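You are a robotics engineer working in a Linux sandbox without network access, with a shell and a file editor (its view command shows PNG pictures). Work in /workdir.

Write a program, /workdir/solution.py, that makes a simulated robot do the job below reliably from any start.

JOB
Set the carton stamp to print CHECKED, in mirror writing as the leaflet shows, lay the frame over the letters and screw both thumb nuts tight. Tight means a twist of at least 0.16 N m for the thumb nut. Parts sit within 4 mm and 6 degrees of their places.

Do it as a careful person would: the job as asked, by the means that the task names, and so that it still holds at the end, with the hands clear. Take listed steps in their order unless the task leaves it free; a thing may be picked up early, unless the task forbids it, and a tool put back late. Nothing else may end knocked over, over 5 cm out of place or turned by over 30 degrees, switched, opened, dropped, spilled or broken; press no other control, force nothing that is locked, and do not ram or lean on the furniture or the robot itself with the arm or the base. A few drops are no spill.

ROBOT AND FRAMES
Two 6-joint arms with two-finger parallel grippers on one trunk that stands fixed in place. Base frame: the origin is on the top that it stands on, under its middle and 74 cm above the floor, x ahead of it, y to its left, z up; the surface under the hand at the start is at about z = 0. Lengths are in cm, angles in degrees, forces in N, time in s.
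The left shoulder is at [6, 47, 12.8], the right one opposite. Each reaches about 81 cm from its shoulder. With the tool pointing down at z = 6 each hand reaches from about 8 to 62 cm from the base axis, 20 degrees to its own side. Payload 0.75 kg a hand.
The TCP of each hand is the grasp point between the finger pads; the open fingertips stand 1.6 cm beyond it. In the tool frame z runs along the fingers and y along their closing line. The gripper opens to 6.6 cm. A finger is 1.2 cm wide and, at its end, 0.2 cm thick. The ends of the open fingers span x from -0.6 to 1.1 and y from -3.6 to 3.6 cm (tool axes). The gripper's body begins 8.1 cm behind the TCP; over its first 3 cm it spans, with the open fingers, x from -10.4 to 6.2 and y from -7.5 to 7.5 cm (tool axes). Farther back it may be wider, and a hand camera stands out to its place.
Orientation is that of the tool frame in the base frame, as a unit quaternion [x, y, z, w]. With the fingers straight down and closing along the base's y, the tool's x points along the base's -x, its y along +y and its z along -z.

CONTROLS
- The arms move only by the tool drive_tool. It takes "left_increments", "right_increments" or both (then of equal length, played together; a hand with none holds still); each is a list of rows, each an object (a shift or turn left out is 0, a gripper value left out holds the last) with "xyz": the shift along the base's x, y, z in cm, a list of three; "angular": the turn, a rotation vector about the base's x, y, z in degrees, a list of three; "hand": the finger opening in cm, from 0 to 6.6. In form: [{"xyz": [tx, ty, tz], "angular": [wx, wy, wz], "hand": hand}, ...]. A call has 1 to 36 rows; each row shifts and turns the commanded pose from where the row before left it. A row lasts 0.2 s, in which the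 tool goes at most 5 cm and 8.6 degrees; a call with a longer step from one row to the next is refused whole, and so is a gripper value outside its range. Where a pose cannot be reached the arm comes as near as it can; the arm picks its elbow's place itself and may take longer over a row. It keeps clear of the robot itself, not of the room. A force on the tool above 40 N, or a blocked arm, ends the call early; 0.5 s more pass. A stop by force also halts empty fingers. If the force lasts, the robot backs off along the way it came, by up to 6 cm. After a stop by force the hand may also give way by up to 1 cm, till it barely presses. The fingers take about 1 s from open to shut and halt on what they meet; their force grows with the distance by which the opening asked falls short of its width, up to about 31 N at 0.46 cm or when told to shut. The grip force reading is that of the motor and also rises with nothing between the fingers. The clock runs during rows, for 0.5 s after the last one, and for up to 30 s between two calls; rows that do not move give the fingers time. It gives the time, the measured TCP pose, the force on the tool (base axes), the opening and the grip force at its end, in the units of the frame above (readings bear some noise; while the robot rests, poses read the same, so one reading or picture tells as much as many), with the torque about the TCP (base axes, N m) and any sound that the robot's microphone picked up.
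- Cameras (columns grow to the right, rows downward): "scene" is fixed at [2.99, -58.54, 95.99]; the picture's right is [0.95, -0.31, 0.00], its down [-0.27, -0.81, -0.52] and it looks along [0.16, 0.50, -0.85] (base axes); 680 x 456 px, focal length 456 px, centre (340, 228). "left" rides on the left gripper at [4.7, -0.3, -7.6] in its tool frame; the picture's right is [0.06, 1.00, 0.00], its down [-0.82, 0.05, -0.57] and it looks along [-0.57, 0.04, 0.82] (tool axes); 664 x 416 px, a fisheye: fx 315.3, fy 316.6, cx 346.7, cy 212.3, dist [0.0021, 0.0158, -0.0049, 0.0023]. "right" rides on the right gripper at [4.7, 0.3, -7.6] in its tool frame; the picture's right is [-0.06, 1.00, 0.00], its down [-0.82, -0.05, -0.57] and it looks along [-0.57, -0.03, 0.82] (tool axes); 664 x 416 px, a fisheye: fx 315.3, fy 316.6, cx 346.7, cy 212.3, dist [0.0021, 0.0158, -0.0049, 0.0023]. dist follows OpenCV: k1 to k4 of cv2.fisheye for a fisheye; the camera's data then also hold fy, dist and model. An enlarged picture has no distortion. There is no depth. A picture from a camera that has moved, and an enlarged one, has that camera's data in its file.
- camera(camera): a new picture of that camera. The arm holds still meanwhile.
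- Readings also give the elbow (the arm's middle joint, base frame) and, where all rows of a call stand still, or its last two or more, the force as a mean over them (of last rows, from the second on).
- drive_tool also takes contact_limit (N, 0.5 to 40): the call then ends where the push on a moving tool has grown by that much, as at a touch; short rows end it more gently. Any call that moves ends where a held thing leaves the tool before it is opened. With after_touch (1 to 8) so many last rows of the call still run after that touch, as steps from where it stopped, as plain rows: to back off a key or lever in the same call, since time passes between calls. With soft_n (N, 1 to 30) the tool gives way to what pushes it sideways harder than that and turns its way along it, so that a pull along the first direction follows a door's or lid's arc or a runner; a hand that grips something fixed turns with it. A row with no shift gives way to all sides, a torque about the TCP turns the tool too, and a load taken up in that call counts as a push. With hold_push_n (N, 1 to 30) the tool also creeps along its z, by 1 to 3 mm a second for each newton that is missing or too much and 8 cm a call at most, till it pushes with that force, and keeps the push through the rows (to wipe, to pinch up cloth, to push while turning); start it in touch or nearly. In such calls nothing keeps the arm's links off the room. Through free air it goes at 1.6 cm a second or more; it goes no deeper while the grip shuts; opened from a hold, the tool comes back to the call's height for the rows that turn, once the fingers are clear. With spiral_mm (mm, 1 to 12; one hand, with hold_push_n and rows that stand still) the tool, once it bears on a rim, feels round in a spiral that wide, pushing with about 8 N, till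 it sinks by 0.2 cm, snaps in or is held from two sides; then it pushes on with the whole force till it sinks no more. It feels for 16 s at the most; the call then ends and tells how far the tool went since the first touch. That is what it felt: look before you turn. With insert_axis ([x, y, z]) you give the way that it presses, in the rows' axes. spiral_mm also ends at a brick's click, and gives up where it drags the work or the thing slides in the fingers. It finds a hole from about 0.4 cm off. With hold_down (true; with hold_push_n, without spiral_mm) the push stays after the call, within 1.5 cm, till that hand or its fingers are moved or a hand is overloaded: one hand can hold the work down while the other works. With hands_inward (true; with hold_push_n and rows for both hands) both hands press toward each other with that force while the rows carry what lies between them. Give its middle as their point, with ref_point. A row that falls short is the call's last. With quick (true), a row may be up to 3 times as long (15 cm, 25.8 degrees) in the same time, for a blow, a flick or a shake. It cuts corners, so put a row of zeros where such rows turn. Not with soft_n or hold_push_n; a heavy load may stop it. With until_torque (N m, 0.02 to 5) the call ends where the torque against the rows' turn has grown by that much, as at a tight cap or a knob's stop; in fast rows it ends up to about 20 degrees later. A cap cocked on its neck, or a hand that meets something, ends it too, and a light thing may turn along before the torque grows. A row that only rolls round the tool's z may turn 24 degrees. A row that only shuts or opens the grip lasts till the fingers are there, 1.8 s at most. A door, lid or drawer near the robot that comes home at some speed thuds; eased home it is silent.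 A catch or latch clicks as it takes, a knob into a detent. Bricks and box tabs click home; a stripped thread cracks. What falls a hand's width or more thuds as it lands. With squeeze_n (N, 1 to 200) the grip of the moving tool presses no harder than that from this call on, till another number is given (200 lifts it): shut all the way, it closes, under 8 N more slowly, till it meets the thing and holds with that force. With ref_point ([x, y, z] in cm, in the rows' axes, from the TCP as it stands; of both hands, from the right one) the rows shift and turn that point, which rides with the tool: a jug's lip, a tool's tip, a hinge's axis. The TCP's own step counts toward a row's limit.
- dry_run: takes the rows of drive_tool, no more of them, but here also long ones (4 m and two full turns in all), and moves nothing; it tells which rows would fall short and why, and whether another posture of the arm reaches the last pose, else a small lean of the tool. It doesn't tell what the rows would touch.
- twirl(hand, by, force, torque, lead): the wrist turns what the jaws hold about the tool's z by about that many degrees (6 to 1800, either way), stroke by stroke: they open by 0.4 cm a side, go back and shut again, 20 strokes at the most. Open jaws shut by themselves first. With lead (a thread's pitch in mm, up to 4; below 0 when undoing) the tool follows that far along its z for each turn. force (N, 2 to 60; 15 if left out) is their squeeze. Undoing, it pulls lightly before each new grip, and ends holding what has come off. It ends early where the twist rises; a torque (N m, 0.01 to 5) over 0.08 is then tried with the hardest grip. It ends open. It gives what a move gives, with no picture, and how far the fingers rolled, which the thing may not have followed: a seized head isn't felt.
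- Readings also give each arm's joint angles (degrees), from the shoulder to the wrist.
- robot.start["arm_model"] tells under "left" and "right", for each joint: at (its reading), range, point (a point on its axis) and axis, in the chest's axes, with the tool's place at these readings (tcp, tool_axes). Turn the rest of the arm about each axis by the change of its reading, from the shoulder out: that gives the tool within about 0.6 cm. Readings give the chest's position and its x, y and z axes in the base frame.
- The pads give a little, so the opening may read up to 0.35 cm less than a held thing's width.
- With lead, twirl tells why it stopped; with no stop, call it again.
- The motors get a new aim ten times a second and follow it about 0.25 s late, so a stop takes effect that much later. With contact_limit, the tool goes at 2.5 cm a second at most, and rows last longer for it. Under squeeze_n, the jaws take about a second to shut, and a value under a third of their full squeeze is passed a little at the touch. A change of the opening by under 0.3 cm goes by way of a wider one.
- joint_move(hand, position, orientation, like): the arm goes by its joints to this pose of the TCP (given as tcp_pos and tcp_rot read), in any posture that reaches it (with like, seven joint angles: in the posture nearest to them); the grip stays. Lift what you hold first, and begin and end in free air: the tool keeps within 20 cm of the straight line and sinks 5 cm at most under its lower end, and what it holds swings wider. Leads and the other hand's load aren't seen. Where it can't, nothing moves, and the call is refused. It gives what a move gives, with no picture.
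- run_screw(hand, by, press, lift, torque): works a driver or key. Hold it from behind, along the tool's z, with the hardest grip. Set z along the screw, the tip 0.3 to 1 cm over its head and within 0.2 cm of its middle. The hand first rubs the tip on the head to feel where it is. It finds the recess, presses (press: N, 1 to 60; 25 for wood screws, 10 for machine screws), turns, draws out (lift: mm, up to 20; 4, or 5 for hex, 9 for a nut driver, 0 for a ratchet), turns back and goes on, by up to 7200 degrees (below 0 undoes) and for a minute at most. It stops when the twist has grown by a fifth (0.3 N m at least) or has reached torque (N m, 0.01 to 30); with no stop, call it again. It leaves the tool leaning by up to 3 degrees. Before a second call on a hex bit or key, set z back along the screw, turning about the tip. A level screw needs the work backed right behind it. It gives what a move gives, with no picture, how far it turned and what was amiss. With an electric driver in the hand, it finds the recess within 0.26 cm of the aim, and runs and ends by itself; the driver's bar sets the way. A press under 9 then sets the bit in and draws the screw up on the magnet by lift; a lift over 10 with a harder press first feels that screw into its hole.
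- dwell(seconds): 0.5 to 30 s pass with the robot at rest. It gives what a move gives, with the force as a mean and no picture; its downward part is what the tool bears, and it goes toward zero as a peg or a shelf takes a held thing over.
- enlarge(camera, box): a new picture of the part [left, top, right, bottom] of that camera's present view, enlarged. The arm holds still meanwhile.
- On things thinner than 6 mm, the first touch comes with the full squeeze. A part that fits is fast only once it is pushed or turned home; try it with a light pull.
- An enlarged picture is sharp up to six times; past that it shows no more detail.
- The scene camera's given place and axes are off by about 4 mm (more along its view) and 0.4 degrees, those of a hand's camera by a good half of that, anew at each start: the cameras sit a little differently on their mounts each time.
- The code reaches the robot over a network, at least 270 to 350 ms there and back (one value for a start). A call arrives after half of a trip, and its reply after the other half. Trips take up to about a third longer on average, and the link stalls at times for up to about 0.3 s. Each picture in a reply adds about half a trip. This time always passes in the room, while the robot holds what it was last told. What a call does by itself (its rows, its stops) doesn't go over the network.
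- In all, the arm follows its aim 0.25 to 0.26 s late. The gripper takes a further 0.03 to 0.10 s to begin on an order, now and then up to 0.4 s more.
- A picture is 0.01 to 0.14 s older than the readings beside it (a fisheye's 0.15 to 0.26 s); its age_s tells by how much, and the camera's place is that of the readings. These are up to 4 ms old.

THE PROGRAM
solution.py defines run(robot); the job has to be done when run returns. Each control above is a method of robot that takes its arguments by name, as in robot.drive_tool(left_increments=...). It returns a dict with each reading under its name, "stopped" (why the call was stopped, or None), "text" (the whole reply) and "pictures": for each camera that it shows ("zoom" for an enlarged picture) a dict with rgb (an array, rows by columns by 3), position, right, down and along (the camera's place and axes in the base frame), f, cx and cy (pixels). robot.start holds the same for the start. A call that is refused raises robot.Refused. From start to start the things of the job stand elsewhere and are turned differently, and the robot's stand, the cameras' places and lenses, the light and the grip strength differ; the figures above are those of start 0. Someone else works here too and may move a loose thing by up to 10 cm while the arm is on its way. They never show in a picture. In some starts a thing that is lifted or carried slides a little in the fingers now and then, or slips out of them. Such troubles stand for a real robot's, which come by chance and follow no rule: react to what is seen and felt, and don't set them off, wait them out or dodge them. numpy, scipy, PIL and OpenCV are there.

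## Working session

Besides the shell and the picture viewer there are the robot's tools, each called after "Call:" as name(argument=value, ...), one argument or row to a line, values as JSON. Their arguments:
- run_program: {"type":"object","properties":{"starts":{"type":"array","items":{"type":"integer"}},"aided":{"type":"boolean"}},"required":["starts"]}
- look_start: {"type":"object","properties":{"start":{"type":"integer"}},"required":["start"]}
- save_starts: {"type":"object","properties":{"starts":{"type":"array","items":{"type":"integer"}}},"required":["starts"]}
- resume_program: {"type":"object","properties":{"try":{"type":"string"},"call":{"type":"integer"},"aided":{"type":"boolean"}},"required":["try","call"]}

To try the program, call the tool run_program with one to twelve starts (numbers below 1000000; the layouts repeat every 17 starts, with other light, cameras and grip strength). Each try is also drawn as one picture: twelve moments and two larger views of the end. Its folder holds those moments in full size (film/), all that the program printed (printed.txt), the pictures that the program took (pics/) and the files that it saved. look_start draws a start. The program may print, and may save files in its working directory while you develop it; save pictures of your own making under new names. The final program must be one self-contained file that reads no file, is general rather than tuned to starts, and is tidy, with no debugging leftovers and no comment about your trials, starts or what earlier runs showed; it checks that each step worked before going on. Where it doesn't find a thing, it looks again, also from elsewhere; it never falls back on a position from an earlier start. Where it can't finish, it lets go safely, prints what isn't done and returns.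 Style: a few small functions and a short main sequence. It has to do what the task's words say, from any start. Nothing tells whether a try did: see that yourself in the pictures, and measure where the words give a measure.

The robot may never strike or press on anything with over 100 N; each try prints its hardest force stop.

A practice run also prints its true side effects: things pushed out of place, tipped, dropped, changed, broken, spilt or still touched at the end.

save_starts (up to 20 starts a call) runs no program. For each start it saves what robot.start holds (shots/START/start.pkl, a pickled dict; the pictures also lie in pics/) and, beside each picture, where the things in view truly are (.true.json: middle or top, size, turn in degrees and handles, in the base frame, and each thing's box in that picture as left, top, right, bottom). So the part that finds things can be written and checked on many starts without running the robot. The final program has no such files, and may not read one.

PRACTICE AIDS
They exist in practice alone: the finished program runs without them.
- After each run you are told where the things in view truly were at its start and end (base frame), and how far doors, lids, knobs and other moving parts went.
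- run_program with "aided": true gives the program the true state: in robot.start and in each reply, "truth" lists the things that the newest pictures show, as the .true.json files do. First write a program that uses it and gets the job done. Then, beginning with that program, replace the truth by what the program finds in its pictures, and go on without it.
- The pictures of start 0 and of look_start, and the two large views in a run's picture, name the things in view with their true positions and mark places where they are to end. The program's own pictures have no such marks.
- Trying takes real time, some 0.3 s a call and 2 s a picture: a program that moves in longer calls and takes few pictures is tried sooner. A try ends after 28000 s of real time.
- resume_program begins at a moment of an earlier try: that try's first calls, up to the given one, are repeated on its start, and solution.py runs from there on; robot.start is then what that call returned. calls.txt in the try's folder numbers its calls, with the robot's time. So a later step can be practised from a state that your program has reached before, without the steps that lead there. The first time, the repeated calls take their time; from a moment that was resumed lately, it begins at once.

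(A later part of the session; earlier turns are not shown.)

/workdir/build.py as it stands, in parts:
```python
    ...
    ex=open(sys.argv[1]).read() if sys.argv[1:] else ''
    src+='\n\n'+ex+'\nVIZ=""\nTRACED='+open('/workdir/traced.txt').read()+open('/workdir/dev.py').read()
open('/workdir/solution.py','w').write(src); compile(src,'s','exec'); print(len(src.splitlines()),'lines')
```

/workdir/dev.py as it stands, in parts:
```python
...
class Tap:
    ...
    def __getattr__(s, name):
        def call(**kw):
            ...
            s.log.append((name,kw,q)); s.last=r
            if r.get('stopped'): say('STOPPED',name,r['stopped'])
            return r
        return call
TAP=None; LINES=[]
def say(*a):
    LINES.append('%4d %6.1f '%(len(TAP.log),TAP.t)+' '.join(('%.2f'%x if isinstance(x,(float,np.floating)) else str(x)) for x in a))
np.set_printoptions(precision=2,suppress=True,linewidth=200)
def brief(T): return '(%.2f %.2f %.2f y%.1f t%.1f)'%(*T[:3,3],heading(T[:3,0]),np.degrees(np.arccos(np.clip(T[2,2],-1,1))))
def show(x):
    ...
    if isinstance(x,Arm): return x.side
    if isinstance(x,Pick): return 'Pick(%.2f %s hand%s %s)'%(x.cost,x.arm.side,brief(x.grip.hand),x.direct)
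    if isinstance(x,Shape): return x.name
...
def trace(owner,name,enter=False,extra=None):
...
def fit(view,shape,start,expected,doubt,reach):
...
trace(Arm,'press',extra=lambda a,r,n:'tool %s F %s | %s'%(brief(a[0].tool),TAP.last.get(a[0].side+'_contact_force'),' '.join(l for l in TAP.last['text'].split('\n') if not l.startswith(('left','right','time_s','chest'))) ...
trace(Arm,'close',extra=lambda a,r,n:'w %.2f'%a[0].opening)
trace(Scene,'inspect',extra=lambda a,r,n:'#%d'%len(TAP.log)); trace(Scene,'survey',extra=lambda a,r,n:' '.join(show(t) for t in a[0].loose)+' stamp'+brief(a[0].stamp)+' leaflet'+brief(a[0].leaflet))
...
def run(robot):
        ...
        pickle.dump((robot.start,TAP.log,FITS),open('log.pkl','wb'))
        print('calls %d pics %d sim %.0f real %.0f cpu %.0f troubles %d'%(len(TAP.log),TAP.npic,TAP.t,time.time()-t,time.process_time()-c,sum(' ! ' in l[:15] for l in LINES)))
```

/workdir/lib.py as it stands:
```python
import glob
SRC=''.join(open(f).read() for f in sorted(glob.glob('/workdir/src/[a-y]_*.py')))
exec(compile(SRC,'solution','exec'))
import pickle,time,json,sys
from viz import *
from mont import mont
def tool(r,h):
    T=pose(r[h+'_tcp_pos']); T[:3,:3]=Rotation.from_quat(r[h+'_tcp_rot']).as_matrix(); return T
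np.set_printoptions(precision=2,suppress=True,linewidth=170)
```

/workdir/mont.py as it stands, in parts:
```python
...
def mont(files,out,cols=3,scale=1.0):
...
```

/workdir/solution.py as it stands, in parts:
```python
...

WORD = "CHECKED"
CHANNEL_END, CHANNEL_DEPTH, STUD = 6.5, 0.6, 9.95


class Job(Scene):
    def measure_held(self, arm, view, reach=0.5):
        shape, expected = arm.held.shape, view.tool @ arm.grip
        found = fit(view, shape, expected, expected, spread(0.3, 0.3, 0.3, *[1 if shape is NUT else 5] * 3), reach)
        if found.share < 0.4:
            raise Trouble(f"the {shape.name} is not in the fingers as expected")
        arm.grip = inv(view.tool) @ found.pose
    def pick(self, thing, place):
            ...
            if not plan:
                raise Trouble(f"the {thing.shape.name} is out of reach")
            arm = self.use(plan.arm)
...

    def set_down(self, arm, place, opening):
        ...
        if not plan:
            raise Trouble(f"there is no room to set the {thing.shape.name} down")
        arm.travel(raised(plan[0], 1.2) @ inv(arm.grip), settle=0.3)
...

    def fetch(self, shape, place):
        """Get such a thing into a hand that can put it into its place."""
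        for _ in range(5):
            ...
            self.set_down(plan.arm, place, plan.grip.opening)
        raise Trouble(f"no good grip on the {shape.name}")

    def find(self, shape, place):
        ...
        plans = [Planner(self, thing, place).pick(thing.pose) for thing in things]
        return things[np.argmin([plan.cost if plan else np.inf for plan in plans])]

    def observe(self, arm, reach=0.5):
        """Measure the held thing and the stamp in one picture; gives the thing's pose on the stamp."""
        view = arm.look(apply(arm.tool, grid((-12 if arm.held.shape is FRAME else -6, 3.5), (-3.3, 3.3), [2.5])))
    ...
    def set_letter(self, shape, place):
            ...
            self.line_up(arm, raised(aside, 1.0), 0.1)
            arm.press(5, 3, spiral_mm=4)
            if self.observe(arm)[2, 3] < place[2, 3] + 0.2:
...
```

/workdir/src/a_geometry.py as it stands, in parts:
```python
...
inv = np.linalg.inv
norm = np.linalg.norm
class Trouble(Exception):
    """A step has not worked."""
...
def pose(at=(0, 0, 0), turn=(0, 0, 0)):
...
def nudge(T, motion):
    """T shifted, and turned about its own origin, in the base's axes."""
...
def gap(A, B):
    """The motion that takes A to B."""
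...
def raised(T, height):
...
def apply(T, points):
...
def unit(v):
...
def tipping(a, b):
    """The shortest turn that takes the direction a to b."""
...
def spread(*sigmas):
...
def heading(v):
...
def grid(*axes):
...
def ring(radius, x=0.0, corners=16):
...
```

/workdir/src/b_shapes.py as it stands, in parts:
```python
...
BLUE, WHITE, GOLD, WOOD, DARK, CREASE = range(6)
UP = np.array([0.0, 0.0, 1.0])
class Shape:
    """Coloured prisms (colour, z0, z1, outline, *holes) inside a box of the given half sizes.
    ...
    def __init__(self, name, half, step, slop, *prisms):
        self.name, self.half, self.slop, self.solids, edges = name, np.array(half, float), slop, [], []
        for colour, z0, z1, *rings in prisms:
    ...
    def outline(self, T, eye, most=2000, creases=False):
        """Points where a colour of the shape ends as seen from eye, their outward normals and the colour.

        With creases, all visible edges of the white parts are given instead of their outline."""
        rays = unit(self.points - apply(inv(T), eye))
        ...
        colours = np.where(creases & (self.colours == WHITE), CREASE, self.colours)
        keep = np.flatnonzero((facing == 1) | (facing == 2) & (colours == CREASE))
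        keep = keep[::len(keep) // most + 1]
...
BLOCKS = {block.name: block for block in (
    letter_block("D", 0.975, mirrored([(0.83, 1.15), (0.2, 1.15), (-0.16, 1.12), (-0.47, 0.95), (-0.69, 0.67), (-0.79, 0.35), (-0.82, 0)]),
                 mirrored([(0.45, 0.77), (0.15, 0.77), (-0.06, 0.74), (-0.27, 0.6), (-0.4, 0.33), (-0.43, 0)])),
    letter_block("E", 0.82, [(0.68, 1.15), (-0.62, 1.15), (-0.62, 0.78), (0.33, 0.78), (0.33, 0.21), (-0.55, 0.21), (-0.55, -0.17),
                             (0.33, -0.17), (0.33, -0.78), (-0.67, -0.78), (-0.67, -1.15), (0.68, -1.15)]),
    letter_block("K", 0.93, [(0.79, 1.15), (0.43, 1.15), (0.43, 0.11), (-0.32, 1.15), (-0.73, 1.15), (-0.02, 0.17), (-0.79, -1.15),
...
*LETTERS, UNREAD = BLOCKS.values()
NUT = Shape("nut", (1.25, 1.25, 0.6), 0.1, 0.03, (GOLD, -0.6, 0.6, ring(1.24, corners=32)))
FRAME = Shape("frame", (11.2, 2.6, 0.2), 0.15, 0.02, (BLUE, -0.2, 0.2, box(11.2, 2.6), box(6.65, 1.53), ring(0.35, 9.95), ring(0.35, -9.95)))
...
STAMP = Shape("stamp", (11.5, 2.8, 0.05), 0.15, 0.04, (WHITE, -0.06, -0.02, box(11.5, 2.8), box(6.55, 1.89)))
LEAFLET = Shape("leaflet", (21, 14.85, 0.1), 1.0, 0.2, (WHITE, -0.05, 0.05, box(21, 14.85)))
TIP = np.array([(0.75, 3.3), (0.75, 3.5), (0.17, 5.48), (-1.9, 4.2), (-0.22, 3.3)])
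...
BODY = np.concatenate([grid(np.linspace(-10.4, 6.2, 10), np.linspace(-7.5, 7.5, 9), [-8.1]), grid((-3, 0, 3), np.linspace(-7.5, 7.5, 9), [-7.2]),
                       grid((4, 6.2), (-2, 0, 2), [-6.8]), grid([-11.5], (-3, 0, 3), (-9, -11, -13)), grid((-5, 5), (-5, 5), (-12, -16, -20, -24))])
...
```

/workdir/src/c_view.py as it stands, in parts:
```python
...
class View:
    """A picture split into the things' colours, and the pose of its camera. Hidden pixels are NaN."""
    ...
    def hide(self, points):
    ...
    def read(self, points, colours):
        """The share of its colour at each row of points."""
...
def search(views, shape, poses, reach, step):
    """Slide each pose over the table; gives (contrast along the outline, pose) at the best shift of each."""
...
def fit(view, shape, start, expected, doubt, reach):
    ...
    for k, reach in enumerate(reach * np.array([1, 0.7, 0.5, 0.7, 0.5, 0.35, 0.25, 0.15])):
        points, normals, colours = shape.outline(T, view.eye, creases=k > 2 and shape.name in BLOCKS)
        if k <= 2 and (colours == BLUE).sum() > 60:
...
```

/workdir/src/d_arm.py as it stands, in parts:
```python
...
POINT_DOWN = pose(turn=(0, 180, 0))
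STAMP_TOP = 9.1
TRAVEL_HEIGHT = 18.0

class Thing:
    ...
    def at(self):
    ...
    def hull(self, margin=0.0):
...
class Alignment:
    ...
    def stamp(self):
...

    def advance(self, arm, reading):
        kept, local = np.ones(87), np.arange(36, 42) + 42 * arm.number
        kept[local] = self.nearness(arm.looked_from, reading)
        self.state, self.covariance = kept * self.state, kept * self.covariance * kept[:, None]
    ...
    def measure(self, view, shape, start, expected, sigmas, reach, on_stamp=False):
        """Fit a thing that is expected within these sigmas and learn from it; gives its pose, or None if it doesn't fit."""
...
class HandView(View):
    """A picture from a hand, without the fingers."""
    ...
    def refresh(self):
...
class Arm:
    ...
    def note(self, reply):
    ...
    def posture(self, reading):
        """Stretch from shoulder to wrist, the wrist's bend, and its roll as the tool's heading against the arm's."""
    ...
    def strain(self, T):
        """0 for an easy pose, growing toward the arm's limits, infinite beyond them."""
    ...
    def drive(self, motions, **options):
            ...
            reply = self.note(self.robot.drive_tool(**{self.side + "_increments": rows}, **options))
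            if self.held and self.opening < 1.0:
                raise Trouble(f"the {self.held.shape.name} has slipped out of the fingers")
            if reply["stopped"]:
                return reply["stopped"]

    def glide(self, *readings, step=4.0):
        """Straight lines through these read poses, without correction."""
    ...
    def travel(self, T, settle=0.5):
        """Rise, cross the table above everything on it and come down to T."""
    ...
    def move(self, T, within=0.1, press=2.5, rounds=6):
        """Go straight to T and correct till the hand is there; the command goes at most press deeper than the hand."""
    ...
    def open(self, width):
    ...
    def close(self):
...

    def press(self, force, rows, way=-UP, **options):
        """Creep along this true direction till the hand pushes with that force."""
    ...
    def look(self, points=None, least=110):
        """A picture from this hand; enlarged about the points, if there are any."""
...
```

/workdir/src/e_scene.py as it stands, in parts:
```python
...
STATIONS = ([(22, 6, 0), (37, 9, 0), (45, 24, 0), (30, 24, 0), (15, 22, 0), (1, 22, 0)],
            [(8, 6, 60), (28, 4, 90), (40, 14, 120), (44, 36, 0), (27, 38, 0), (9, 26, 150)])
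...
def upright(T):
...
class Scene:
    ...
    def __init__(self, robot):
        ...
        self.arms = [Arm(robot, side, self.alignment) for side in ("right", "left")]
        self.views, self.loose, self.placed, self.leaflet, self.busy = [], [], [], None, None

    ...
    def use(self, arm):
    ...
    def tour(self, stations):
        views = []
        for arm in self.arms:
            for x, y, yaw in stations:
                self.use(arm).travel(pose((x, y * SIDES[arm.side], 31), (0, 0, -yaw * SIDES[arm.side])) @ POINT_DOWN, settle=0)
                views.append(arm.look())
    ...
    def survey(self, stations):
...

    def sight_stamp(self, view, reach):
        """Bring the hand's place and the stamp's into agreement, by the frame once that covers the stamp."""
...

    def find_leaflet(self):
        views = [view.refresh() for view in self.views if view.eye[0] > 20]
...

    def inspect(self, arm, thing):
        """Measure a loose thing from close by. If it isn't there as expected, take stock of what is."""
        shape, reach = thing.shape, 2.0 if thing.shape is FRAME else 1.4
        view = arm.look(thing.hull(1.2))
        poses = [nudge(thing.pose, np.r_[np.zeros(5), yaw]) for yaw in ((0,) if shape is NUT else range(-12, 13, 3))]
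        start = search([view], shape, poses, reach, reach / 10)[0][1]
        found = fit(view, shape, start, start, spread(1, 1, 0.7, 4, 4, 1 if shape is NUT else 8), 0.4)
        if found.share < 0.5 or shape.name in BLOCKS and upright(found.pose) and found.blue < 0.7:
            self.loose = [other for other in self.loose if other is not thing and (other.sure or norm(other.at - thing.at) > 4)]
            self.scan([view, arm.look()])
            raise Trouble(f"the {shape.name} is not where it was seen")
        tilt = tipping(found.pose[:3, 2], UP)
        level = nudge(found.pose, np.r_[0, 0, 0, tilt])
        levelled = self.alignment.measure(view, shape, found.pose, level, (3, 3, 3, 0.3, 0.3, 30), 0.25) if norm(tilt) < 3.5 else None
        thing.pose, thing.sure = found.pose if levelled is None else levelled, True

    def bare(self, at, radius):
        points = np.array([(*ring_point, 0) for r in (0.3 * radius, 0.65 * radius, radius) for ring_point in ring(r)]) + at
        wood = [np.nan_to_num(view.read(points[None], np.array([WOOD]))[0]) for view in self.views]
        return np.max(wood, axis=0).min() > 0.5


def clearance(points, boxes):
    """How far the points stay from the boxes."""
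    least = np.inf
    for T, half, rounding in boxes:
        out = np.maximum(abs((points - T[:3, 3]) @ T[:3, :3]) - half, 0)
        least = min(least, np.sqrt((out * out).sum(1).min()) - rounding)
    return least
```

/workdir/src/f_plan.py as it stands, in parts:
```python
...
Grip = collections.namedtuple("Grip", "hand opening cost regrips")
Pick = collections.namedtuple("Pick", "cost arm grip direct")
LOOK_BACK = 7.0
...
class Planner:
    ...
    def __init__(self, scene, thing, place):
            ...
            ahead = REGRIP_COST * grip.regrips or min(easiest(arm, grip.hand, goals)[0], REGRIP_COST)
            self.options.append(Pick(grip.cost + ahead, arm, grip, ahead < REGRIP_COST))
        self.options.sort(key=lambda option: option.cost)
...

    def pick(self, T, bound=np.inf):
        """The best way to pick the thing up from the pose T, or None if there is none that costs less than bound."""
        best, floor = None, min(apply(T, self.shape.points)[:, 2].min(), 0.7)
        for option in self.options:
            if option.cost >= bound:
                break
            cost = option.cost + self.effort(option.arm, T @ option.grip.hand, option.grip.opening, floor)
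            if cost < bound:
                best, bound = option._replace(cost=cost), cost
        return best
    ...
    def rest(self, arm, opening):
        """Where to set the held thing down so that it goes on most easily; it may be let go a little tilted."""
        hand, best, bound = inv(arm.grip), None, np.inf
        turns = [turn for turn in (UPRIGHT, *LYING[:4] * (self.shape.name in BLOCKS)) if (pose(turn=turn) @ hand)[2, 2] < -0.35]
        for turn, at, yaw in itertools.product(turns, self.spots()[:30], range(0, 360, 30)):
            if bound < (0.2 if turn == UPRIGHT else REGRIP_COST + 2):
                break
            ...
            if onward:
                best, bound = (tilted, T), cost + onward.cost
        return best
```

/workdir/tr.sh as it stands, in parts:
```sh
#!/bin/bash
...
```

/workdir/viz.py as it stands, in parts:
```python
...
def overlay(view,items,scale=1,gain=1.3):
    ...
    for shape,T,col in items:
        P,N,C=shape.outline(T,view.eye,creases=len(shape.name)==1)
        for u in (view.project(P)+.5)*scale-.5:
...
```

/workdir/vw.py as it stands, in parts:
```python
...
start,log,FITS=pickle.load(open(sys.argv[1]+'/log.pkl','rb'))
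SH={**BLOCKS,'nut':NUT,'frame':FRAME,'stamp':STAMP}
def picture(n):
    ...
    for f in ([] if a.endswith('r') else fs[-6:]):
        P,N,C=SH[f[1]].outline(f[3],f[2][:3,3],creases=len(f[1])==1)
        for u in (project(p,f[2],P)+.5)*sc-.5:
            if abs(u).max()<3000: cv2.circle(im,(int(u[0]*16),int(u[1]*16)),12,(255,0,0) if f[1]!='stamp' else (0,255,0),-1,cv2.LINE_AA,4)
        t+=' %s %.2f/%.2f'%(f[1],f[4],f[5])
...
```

```bash
cd /workdir && python3 vw.py runs/011_start6 3 .66 315 361 368 374 395 405 407 417 421;  ./tr.sh runs/011_start6 315 421 '^ ?[0-9]+ [0-9.]+ (move|inspect|close|> check|> pick|< set|STOPPED|measure_held|measure [A-Z]|press|observe|<|>)' 330
```

```text
 315 598.4 measure stamp 0.32 = (30.05 -15.32 9.10 y-90.1 t0.0) #315 sh0.95 e [ 0.06 0.19 -0.07 -0.86 -2.98 0.95]
 361 676.1 measure stamp 0.67 = (30.04 -15.32 9.10 y-90.1 t0.0) #361 sh0.91 e [ 0.09 0.2 -0.03 -0.96 -2.96 0.96]
 368 683.4 measure stamp 0.32 = (30.04 -15.31 9.10 y-90.1 t0.0) #368 sh0.87 e [ 0.05 0.16 -0.06 -0.93 -3.02 1.15]
 374 703.1 measure stamp 0.32 = (30.05 -15.31 9.10 y-90.1 t0.0) #374 sh0.95 e [ 0.08 0.17 -0.05 -0.83 -2.98 0.91]
 379 710.9 measure frame  0.25 = (39.60 -46.32 1.34 y53.1 t0.1) #379 sh0.98 e [ 0.15 0.04 -0.15 -2.86 -1.3 1.33]
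 382 714.3 measure frame  0.25 = (39.61 -46.36 1.37 y53.1 t0.1) #382 sh0.98 e [ 0.12 0.02 -0.13 -2.53 -1.53 1.73]
 421 783.9 measure frame [0.04 0.04 0.05 0.50 0.15 0.20] 0.32 = (30.28 -15.46 9.86 y-89.9 t2.1) #421 sh0.47 e [ 0.11 0.28 -0.07 0.11 -2.98 0.68]
```

View /workdir/v/a.png

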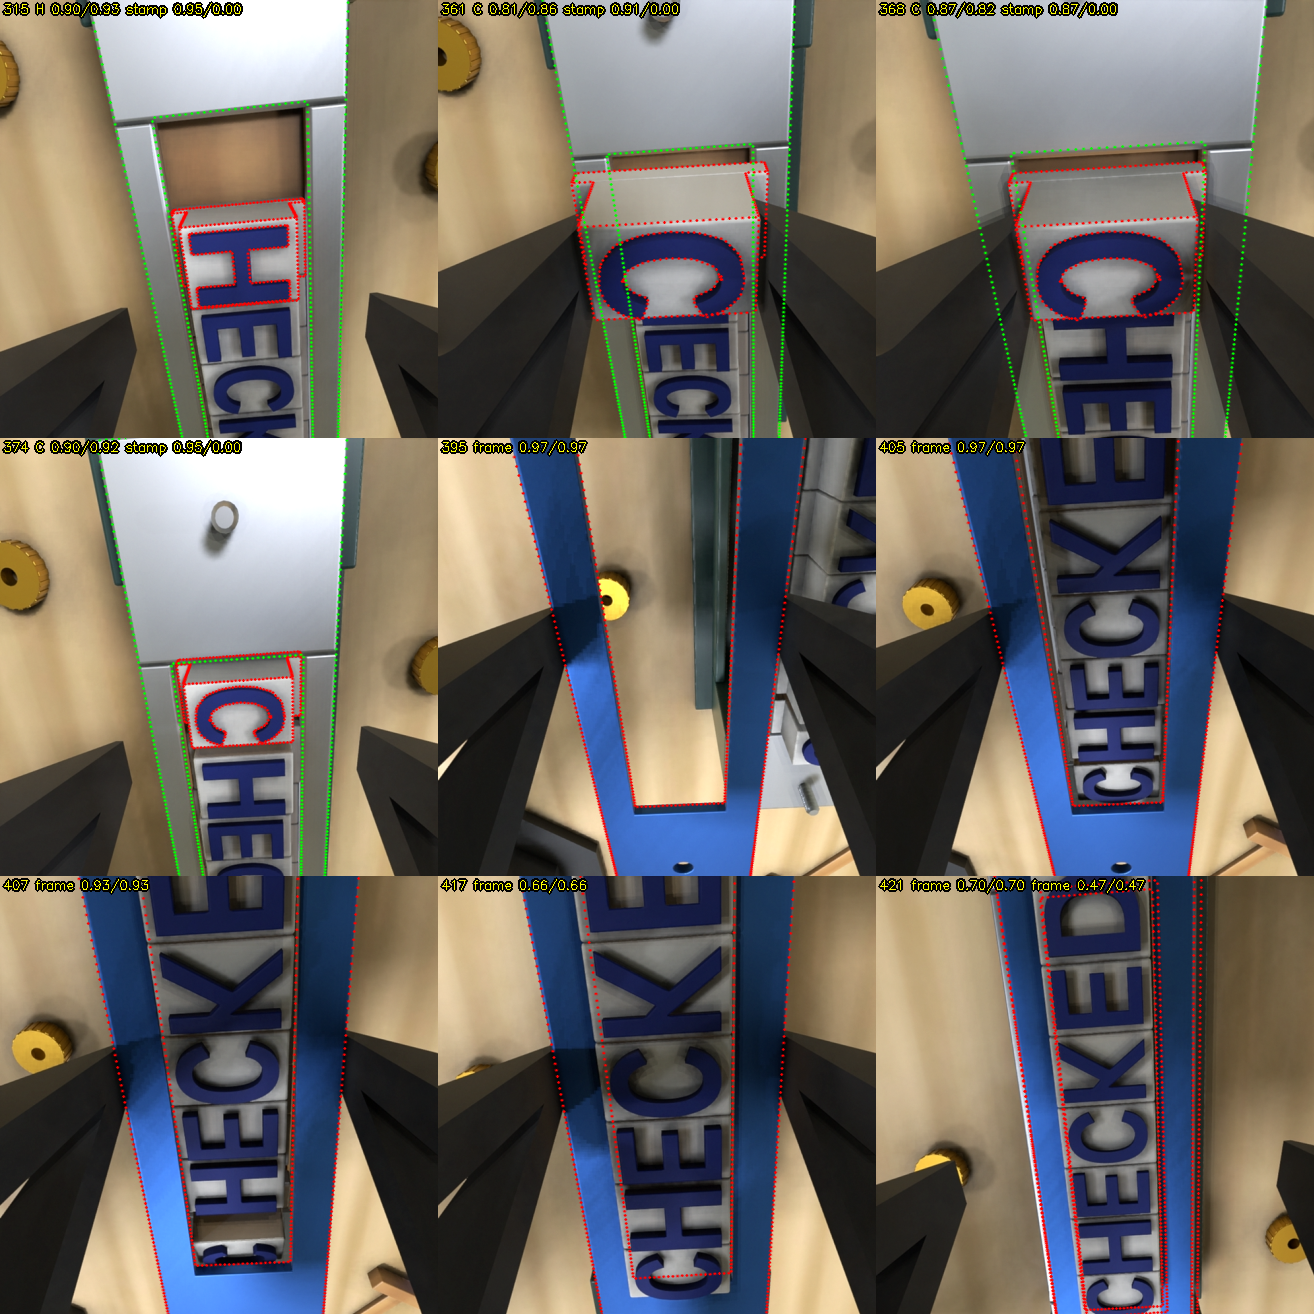

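```bash
cd /workdir && python3 - <<'E'
def sub(p,*pairs):
    s=open(p).read()
    for a,b in pairs:
        assert s.count(a)==1,(p,a,s.count(a))
        s=s.replace(a,b)
    open(p,'w').write(s)
sub('src/b_shapes.py',
('self.name, self.half, self.slop, self.solids, edges = name, np.array(half, float), slop, [], []','self.name, self.half, self.slop, self.prisms, self.solids, edges = name, np.array(half, float), slop, prisms, [], []'),
("        With creases, all visible edges of the white parts are given instead of their outline.","        With creases, the edges that show only by their shading are given too, and all edges of white parts count as such."),
("keep = np.flatnonzero((facing == 1) | (facing == 2) & (colours == CREASE))","keep = np.flatnonzero(np.where(colours == CREASE, creases & (facing > 0), facing == 1))"),
("(GOLD, -0.6, 0.6, ring(1.24, corners=32)))","(GOLD, -0.6, 0.6, ring(1.25, corners=32)), (CREASE, 0.59, 0.6, ring(1.21, corners=32), ring(0.33)))"),
('''LEAFLET = Shape(''','''WORD = "CHECKED"
STAMP_TOP, CHANNEL_END, CHANNEL_DEPTH, STUD = 9.1, 6.53, 0.6, 9.95
# The things' places, counted from the middle of the stamp's face. The word is set from its last letter on.
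TYPE = [BLOCKS[letter] for letter in reversed(WORD)]
LETTER_PLACES = [pose((2 * sum(before.half[0] for before in TYPE[:k]) + block.half[0] - CHANNEL_END, 0, block.half[2] - CHANNEL_DEPTH))
                 for k, block in enumerate(TYPE)]
FRAME_PLACE, NUT_PLACES = pose((0, 0, 0.2)), [pose((x, 0, 1.0)) for x in (STUD, -STUD)]
GLYPHS = Shape("word", (6.6, 1.3, 2.2), 0.1, 0.03, *[(BLUE, 1.89, 2.105, *[np.add(r, T[:2, 3]) for r in block.prisms[2][3:]])
                                                    for block, T in zip(TYPE[:-1], LETTER_PLACES)])
LEAFLET = Shape('''))
sub('src/c_view.py',("creases=k > 2 and shape.name in BLOCKS","creases=k > 2 and shape is not STAMP"))
sub('src/d_arm.py',("STAMP_TOP = 9.1\n",""),
('''    def advance(self, arm, reading):
        kept, local = np.ones(87), np.arange(36, 42) + 42 * arm.number
''','''    def loosen(self, arm):
        """Trust the hand's place less, after a picture that didn't agree with it."""
        local = np.arange(36, 42) + 42 * arm.number
        self.covariance[local, local] += 16 * self.SIGMAS[36:] ** 2

    def advance(self, arm, reading):
        kept, local = np.ones(87), np.arange(36, 42) + 42 * arm.number
'''),
('''            if self.held and self.opening < 1.0:
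                raise Trouble(f"the {self.held.shape.name} has slipped out of the fingers")
''','''            if self.held and self.opening < 1.0:
                name, self.held = self.held.shape.name, None
                raise Trouble(f"the {name} has slipped out of the fingers")
'''),
('''    def press(self, force, rows''','''    def twirl(self, angle, torque):
        """Screw a nut on, stroke by stroke; gives why that ended early."""
        return self.note(self.robot.twirl(hand=self.side, by=angle, lead=1, torque=torque))["stopped"]

    def press(self, force, rows'''))
s=open('src/e_scene.py').read()
a=s.index('    def sight_stamp'); b=s.index('    def find_leaflet')
s=s[:a]+'''    def sight_stamp(self, view, reach=0, shape=None):
        """Bring the hand's place and the stamp's into agreement, by the frame once that covers the stamp."""
        shape = shape or (FRAME if any(thing.shape is FRAME for thing in self.placed) else STAMP)
        start = T = self.stamp @ (FRAME_PLACE if shape is FRAME else pose())
        if shape is not GLYPHS:
            self.hide_placed(view)
        if reach:
            score, start = search([view], shape, [nudge(T, np.r_[np.zeros(5), yaw * reach]) for yaw in (-2, -1, 0, 1, 2)], reach, reach / 7)[0]
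            if score < 0.2:
                return False
        sigmas = [0.01] * 6 if shape is STAMP else [0.03, 0.03, 0.03, 0.3, 0.1, 0.15]
        return self.alignment.measure(view, shape, start, T, sigmas, 0.3 + 0.25 * reach, on_stamp=True) is not None

    def hide_placed(self, view):
        for thing in self.placed:
            if thing.shape is not FRAME:
                view.hide(apply(self.stamp, thing.hull(0.1)))

'''+s[b:]
a=s.index('    def inspect'); b=s.index('    def bare')
s=s[:a]+'''    def inspect(self, arm, thing):
        """Measure a loose thing from close by. If it isn't there as expected, take stock of what is."""
        shape, reach = thing.shape, 2.0 if thing.shape is FRAME else 1.4
        view = arm.look(thing.hull(1.2))
        poses = [nudge(thing.pose, np.r_[np.zeros(5), yaw]) for yaw in ((0,) if shape is NUT and upright(thing.pose) else range(-12, 13, 3))]
        start = search([view], shape, poses, reach, reach / 10)[0][1]
        found = fit(view, shape, start, start, spread(1, 1, 0.7, 4, 4, 1 if len(poses) == 1 else 8), 0.4)
        if found.share < 0.5 or shape.name in BLOCKS and upright(found.pose) and (found.blue < 0.7 or shape is UNREAD):
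            self.loose = [other for other in self.loose if other is not thing and (other.sure or norm(other.at - thing.at) > 4)]
            self.scan([arm.look()])
            self.missed = thing.at
            raise Trouble(f"the {shape.name} is not where it was seen")
        tilt = tipping(found.pose[:3, 2], UP)
        level = nudge(found.pose, np.r_[0, 0, 0, tilt])
        levelled = self.alignment.measure(view, shape, found.pose, level, (3, 3, 3, 0.3, 0.3, 30), 0.25) if norm(tilt) < 4 else None
        thing.pose, thing.sure = found.pose if levelled is None else levelled, True

    def look_around(self, at):
        """Look at this part of the table from two sides."""
        arm = self.use(min(self.arms, key=lambda arm: norm(at - arm.shoulder) - 15 * (arm is self.busy)))
        arm.open(6.6)
        out = (at - arm.shoulder) * [1, 1, 0]
        for turn in (-45, 45):
            tool = pose(arm.shoulder * [1, 1, 0] + unit(out) * np.clip(norm(out) - 3, 22, 48) + 25 * UP, (0, 0, heading(out) + turn)) @ POINT_DOWN
            if clearance(apply(tool, BODY), self.fixtures()) > 2:
                arm.travel(tool, settle=0)
                self.views.append(arm.look())
                self.scan(self.views[-1:])

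'''+s[b:]
s=s.replace("self.views, self.loose, self.placed, self.leaflet, self.busy = [], [], [], None, None","self.views, self.loose, self.placed = [], [], []\n        self.leaflet = self.busy = self.missed = None")
s=s.replace('''        views = []
        for arm in self.arms:
''','''        views = []
        for arm in self.arms:
            arm.open(6.6)
''')
open('src/e_scene.py','w').write(s)
sub('src/f_plan.py',('''        hand, best, bound = inv(arm.grip), None, np.inf
''','''        hand, best, bound = inv(arm.grip), None, np.inf
        if self.shape is FRAME:
            return (self.scene.frame_rest,) * 2
'''))
sub('src/e_scene.py',("self.leaflet = self.busy = self.missed = None","self.leaflet = self.frame_rest = self.busy = self.missed = None"))
E
cat > src/g_job.py <<'E'
# ------------------------------------------------------------------ handling

TORQUE = 0.25


class Handler(Scene):
    """Finds loose things and gets them into a hand."""

    def find(self, shape, place):
        """The handiest thing of this shape, or else a block that may turn out to be one."""
        searches = [lambda: self.survey(STATIONS[1]), lambda: self.survey(STATIONS[0])]
        if self.missed is not None:
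            searches.insert(0, lambda: self.look_around(self.missed))
        while True:
            things = [thing for thing in self.loose if thing.shape is shape] or self.doubtful(shape)
            plans = [Planner(self, thing, place).pick(thing.pose) for thing in things]
            if any(plans):
                self.missed = None
                return things[np.argmin([plan.cost if plan else np.inf for plan in plans])]
            if not searches:
                raise Trouble(f"no {shape.name} is to be seen within reach")
            self.loose = [thing for thing in self.loose if thing not in things]
            searches.pop(0)()

    def doubtful(self, shape):
        """Blocks whose letter is unread, or was read from afar and is one too many."""
        count = collections.Counter(thing.shape.name for thing in self.loose + self.placed)
        return [thing for thing in self.loose if shape in TYPE and thing.shape.name in BLOCKS
                and (thing.shape is UNREAD or not thing.sure and count[thing.shape.name] > max(1, WORD.count(thing.shape.name)))]

    def measure_held(self, arm, view):
        """See how the thing lies in the fingers; it may have slid or turned there."""
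        shape, expected = arm.held.shape, view.tool @ arm.grip
        doubt = spread(0.08, 0.08, 0.2, 2, 2, 2) if shape is NUT else spread(0.3, 0.3, 0.3, 5, 5, 5)
        found = fit(view, shape, expected, expected, doubt, 0.5)
        if found.share < (0.8 if shape is FRAME else 0.6):
            poses = [view.tool @ pose((0, 0, 1.25 + slide), (0, turn, 0)) @ pose((0, 0, -1.25)) @ arm.grip for slide, turn in grid((0, 0.5), range(-40, 41, 4))]
            fits = [fit(view, shape, T, T, doubt, 0.5) for _, T in search([view], shape, poses, 0.8, 0.1)[:3]]
            found = max(found, *fits, key=lambda f: f.share - 0.08 * (f is not found))
        if found.share < 0.35:
            raise Trouble(f"the {shape.name} does not lie in the fingers as it should")
        arm.grip = inv(view.tool) @ found.pose

    def approach(self, thing, place):
        """Bring a hand to where it can see the thing well and go straight in; gives the plan for that."""
        plan = Planner(self, thing, place).pick(thing.pose)
        for _ in range(3):
            if not plan:
                break
            arm = self.use(plan.arm)
            arm.open(plan.grip.opening)
            arm.travel(backed(thing.pose @ plan.grip.hand, LOOK_BACK), settle=0.8)
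            self.inspect(arm, thing)
            planner = Planner(self, thing, place)
            cost = planner.cost(plan, thing.pose)
            better = planner.pick(thing.pose, cost - 1.5)
            if cost < np.inf and not better:
                return plan
            plan = better
        raise Trouble(f"the {thing.shape.name} is out of reach")

    def pick(self, thing, plan):
        arm, hand = plan.arm, plan.grip.hand
        arm.move(backed(thing.pose @ hand, 2.8), 0.15)
        self.inspect(arm, thing)
        arm.move(thing.pose @ hand, 0.1, press=1.5)
        arm.close()
        if arm.opening < 1.0:
            raise Trouble(f"the fingers have missed the {thing.shape.name}")
        if thing.shape is FRAME and self.frame_rest is None:
            self.frame_rest = thing.pose
        self.loose.remove(thing)
        arm.held, arm.grip = thing, inv(arm.tool) @ thing.pose
        arm.grip[1, 3] = 0
        arm.glide(raised(arm.reading, 4), step=1.5)
        self.measure_held(arm, arm.look(apply(arm.tool @ arm.grip, 1.4 * thing.shape.corners)))

    def set_down(self, arm, place):
        thing, opening = arm.held, min(arm.opening + 1.6, 6.6)
        rest = Planner(self, thing, place).rest(arm, opening)
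        if not rest:
            raise Trouble(f"there is no room to set the {thing.shape.name} down")
        arm.travel(raised(rest[0], 1.2) @ inv(arm.grip), settle=0.3)
        arm.press(2, 14)
        thing.pose, thing.sure = rest[1].copy(), False
        thing.pose[:2, 3] = (arm.tool @ arm.grip)[:2, 3]
        self.loose.append(thing)
        arm.open(opening)
        arm.glide(backed(arm.reading, 5), step=2)

    def fetch(self, shape, place):
        """Get such a thing into a hand that can put it into its place."""
        for _ in range(6):
            thing = self.find(shape, place)
            plan = self.approach(thing, place)
            if thing.shape in (shape, UNREAD):
                self.pick(thing, plan)
                if plan.direct and thing.shape is shape:
                    return plan.arm
                self.set_down(plan.arm, place)
        raise Trouble(f"no good grip on the {shape.name}")

    def recover(self, place):
        """Free the hand after a mishap; what has fallen will be looked for where the hand was."""
        arm = self.busy
        if arm and arm.held:
            self.set_down(arm, place)
        elif arm:
            self.missed = arm.tool[:3, 3] if self.missed is None else self.missed
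            arm.open(max(arm.opening, 4.2))
            arm.glide(raised(arm.reading, 4), step=2)


class Job(Handler):
    """Puts the things together on the stamp. Places are poses relative to the stamp."""

    def anchor(self, view, shape=None):
        for reach in (0, 1.5):
            if self.sight_stamp(view, reach, shape):
                return
            self.alignment.loosen(view.arm)
        raise Trouble("the stamp is not seen where it should be")

    def observe(self, arm):
        """Measure the held thing and the stamp in one picture; gives the thing's pose on the stamp."""
        shape = arm.held.shape
        view = arm.look(apply(arm.tool, grid((-13 if shape is FRAME else -6, 4), (-3.3, 3.3), [2.5])))
        self.measure_held(arm, view)
        for part in shape.parts:
            view.hide(apply(view.tool @ arm.grip, part))
        self.anchor(view, GLYPHS if shape is FRAME else None)
        return inv(self.stamp) @ arm.tool @ arm.grip

    def hand_at(self, arm, place):
        tool = self.stamp @ place @ inv(arm.grip)
        if arm.strain(tool) == np.inf or norm(tipping(tool[:3, 2], -UP)) > (30 if arm.held.shape is FRAME else 18):
            raise Trouble(f"the {arm.held.shape.name} has turned too far in the fingers")
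        return tool

    def line_up(self, arm, place):
        for _ in range(4):
            arm.move(self.hand_at(arm, place), 0.09)
            miss = gap(self.observe(arm), place)
            if norm(miss[:2]) < 0.12 and norm(miss[3:5]) < 1.5 and abs(miss[5]) < (0.45 if arm.held.shape is FRAME else 1.5):
                break

    def bring(self, shape, place, rim, aside=0.0, seated=0.2):
        """Fetch a thing and lower it past the rim, at that height over its place, till it is no higher than seated."""
        arm = self.fetch(shape, place)
        places = equivalents(shape, place)
        place = places[easiest(arm, inv(arm.grip), [self.stamp @ T for T in places])[1]]
        clear = pose((0.7 * (aside > 0), 0, 0)) @ place
        arm.travel(self.hand_at(arm, raised(clear, 3.8)))
        self.observe(arm)
        arm.move(self.hand_at(arm, raised(clear, rim + 1.0)), 0.3)
        for attempt in range(5):
            self.line_up(arm, pose((aside, 0, rim + 0.3)) @ place)
            for options in [{}] + [{"spiral_mm": 3}] * (attempt > 1):
                arm.press(4, 12, **options)
                if self.observe(arm)[2, 3] < place[2, 3] + seated:
                    return arm, place
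        raise Trouble(f"the {shape.name} does not go into its place")

    def let_go(self, arm, opening, rise):
        thing = arm.held
        thing.pose = inv(self.stamp) @ arm.tool @ arm.grip
        self.placed.append(thing)
        arm.open(opening)
        arm.glide(raised(arm.reading, rise), step=2)
        return thing

    def check(self, arm, thing, place, limits):
        """Measure a thing on the stamp. If it is further from its place than the limits, it counts as loose again."""
        shape, expected = thing.shape, self.stamp @ place
        view = arm.look(apply(expected, grid((-12, 12) if shape is FRAME else (-4.5, 4.5), (-3.5, 3.5), [0])))
        own = HandView(arm, view.lens)
        if shape is FRAME:
            self.hide_placed(own)
        self.anchor(view, GLYPHS if shape is FRAME else None)
        doubt = spread(0.04, 0.04, 0.5, 2, 2, 2) if shape is NUT else spread(0.4, 0.4, 0.4, 4, 4, 4)
        found = max((fit(own.refresh(), shape, self.stamp @ T, self.stamp @ place, doubt, 0.5) for T in (place, thing.pose)), key=lambda f: f.share)
        thing.pose = inv(self.stamp) @ found.pose
        if found.share < 0.4 or (abs(gap(place, thing.pose)) > limits).any():
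            self.placed.remove(thing)
            self.loose += [Thing(shape, found.pose)] * int(found.share >= 0.4)
            raise Trouble(f"the {shape.name} does not sit in its place")

    def set_letter(self, shape, place):
        room = CHANNEL_END - place[0, 3] - shape.half[0]
        arm, place = self.bring(shape, place, CHANNEL_DEPTH, aside=min(0.6, room / 2))
        for _ in range(3 * int(room > 1)):
            arm.press(3, 14, -self.stamp[:3, 0])
            if self.observe(arm)[0, 3] < place[0, 3] + 0.15:
                break
        self.check(arm, self.let_go(arm, 5.0, 5), place, (0.45, 0.25, 0.25, 4, 4, 4))

    def lay_frame(self, shape, place):
        arm, place = self.bring(shape, place, 1.8, seated=0.8)
        self.check(arm, self.let_go(arm, 6.6, 8), place, (0.35, 0.25, 0.3, 4, 1.5, 2))

    def screw_nut(self, shape, place):
        nut = next((thing for thing in self.placed if thing.shape is NUT and norm(thing.at - place[:3, 3]) < 3), None)
        if not nut:
            nut = self.let_go(self.bring(shape, place, 1.1, seated=0.88)[0], 4.0, 3)
        arm, stops = self.busy, 0
        hands = [pose(turn=(0, 0, yaw)) @ POINT_DOWN @ pose((0, 0, -1.5)) for yaw in range(0, 360, 15)]
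        hand = min(hands, key=lambda hand: abs(arm.posture(self.stamp @ place @ hand)[2]))
        for _ in range(12):
            arm.open(4.0)
            arm.travel(self.stamp @ raised(place, 3) @ hand, settle=0.3)
            self.check(arm, nut, place, (0.3, 0.3, 1.0, 8, 8, 180))
            if stops >= 2 and nut.at[2] < place[2, 3] + 0.2:
                return
            arm.move(self.stamp @ raised(place, max(nut.at[2] - place[2, 3], 0)) @ hand, 0.1)
            stops = stops + 1 if "torque" in (arm.twirl(800, TORQUE) or "") else 0
        raise Trouble("the nut does not get tight")

    def persist(self, step, shape, place):
        for attempt in range(8):
            try:
                if attempt:
                    self.recover(place)
                step(shape, place)
                return True
            except Trouble as trouble:
                print(f"At the {shape.name}: {trouble}.")
        return False

    def retire(self):
        self.use(None)


def run(robot):
    job = Job(robot)
    job.survey(STATIONS[0])
    steps = [(job.set_letter, block, place) for block, place in zip(TYPE, LETTER_PLACES)]
    steps += [(job.lay_frame, FRAME, FRAME_PLACE)] + [(job.screw_nut, NUT, place) for place in NUT_PLACES]
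    while steps and job.persist(*steps[0]):
        steps.pop(0)
    job.retire()
    print("Not done: " + ", ".join(shape.name for _, shape, _ in steps) if steps else "Done.")
E
python3 - <<'E'
def sub(p,*pairs):
    s=open(p).read()
    for a,b in pairs:
        assert s.count(a)==1,(p,a,s.count(a))
        s=s.replace(a,b)
    open(p,'w').write(s)
sub('/workdir/src/f_plan.py',('''    def pick(self, T, bound=np.inf):''','''    def cost(self, plan, T):
        floor = min((self.shape.points @ T[2, :3]).min() + T[2, 3], 0.7)
        return plan.cost + self.effort(plan.arm, T @ plan.grip.hand, plan.grip.opening, floor)

    def pick(self, T, bound=np.inf):'''),
("        best, floor = None, min(apply(T, self.shape.points)[:, 2].min(), 0.7)\n","        best = None\n"),
("            cost = option.cost + self.effort(option.arm, T @ option.grip.hand, option.grip.opening, floor)\n","            cost = self.cost(option, T)\n"),
("best, bound = option._replace(cost=cost), cost","best, bound = option._replace(total=cost), cost"),
('"cost arm grip direct")','"cost arm grip direct total")'),
("ahead < REGRIP_COST))","ahead < REGRIP_COST, None))"),
("cost + onward.cost","cost + onward.total"))
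sub('/workdir/src/g_job.py',("plan.cost if plan","plan.total if plan"))
sub('/workdir/dev.py',("%(x.cost,x.arm.side","%(x.total,x.arm.side"),
("trace(Arm,'close'","trace(Arm,'twirl',extra=lambda a,r,n:'tool %s w %.2f %s'%(brief(a[0].tool),a[0].opening,' '.join(l for l in TAP.last['text'].split('\\n') if not l.startswith(('left','right','time_s','chest','stopped')))))\ntrace(Job,'check',extra=lambda a,r,n:'#%d sh%.2f miss %s'%(len(TAP.log),FITS[-1][4],gap(a[3],a[2].pose)))\ntrace(Arm,'close'"),
("            if r.get('stopped'): say('STOPPED',name,r['stopped'])\n","            if r.get('stopped'): say('STOPPED',name,r['stopped'])\n            odd=[k for k in r if 'sound' in k or 'heard' in k]\n            if odd: say('SOUND',[r[k] for k in odd])\n            if len(s.log)%40==0: open('trace.txt','w').write('\\n'.join(LINES)+'\\n')\n"),
("sum(' ! ' in l[:15] for l in LINES)","sum('! set_letter' in l or '! lay_frame' in l or '! screw_nut' in l for l in LINES)"))
sub('/workdir/vw.py',("'stamp':STAMP}","'stamp':STAMP,'word':GLYPHS}"),("creases=len(f[1])==1","creases=f[1]!='stamp'"),("f[1]!='stamp' else","f[1] not in('stamp','word') else"))
E
echo '["find","approach","pick","set_down","set_letter","lay_frame","screw_nut","look_around","recover"]' > traced.txt
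python3 build.py && cat > t9.py <<'E'
from lib import *
start,log,FITS=pickle.load(open('runs/011_start2/log.pkl','rb'))
def picture(n):
    p=dict(list(log[n-1][2]['pictures'].values())[0]); p['rgb']=cv2.imdecode(p['rgb'],1); return p
ims=[]
for f in FITS:
    if f[1]=='nut' and f[0]>26 and f[12] is not None:
        v=View(picture(f[0]),f[2],f[11]); v.maps[:,np.unpackbits(f[12])[:v.maps[0].size].reshape(v.maps[0].shape)>0]=np.nan
        r=fit(v,NUT,f[3],f[3],spread(.5,.5,.5,5,5,1),.4)
        print(f[0],'%.2f'%r.share,'z %.2f'%r.pose[2,3],'range %.2f'%norm(r.pose[:3,3]-v.eye),'tilt',tipping(r.pose[:3,2],UP),'sig',np.sqrt(np.diag(r.covariance)))
        ims.append(overlay(v,[(NUT,r.pose,(255,0,0))],.5))
mont(ims[:12],'v/a.png',4)
E
sed -i 's/creases=len(shape.name)==1/creases=shape.name!="stamp"/' viz.py; python3 t9.py
```

```text
1189 lines
69 0.72 z 0.79 range 16.77 tilt [-0.6   2.98  0.  ] sig [0.04 0.02 0.12 1.73 1.73 0.99]
72 0.75 z 0.88 range 12.31 tilt [-0.14  2.54  0.  ] sig [0.04 0.02 0.09 1.83 1.69 0.99]
77 0.86 z 3.76 range 10.02 tilt [ 1.12 -0.04  0.  ] sig [0.05 0.02 0.08 1.95 1.34 1.  ]
81 0.86 z 13.97 range 10.14 tilt [ 0.98  0.96 -0.  ] sig [0.02 0.06 0.1  1.85 2.54 1.  ]
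83 0.78 z 11.62 range 10.15 tilt [ 0.83  0.86 -0.  ] sig [0.03 0.1  0.15 2.42 2.53 1.  ]
85 0.81 z 10.67 range 10.10 tilt [ 1.97 -0.03  0.  ] sig [0.03 0.09 0.13 2.33 2.29 1.  ]
97 0.86 z 0.86 range 16.01 tilt [-7.46 -3.16  0.  ] sig [0.02 0.03 0.13 2.84 1.85 0.99]
100 0.76 z 0.89 range 12.40 tilt [-6.19  0.89  0.  ] sig [0.05 0.04 0.11 4.54 4.53 0.99]
109 0.65 z 2.86 range 9.84 tilt [-4.76  1.72  0.  ] sig [0.02 0.02 0.08 2.44 1.91 1.  ]
123 0.89 z 0.72 range 16.78 tilt [ 1.72  1.61 -0.  ] sig [0.03 0.03 0.13 1.75 1.7  0.99]
125 0.90 z 0.80 range 12.36 tilt [ 1.31  3.18 -0.  ] sig [0.03 0.02 0.09 1.99 1.83 0.99]
131 0.88 z 2.74 range 9.74 tilt [-2.21  0.27  0.  ] sig [0.04 0.03 0.08 1.97 1.57 1.  ]
136 0.81 z 13.48 range 9.82 tilt [ 0.1  -0.11  0.  ] sig [0.06 0.03 0.1  2.72 2.01 1.  ]
141 0.77 z 11.74 range 9.89 tilt [-0.71 -1.02  0.  ] sig [0.08 0.03 0.13 2.61 2.33 1.  ]
148 0.76 z 12.19 range 9.86 tilt [-0.02 -0.33  0.  ] sig [0.07 0.03 0.11 2.7  2.18 1.  ]
155 0.73 z 12.00 range 9.88 tilt [ 0.33  0.04 -0.  ] sig [0.06 0.03 0.11 2.67 2.17 1.  ]
162 0.75 z 11.24 range 9.95 tilt [ 0.06 -0.41  0.  ] sig [0.08 0.03 0.13 2.53 2.25 1.  ]
164 0.78 z 11.20 range 9.94 tilt [ 0.01 -0.66  0.  ] sig [0.08 0.03 0.13 2.53 2.29 1.  ]
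```

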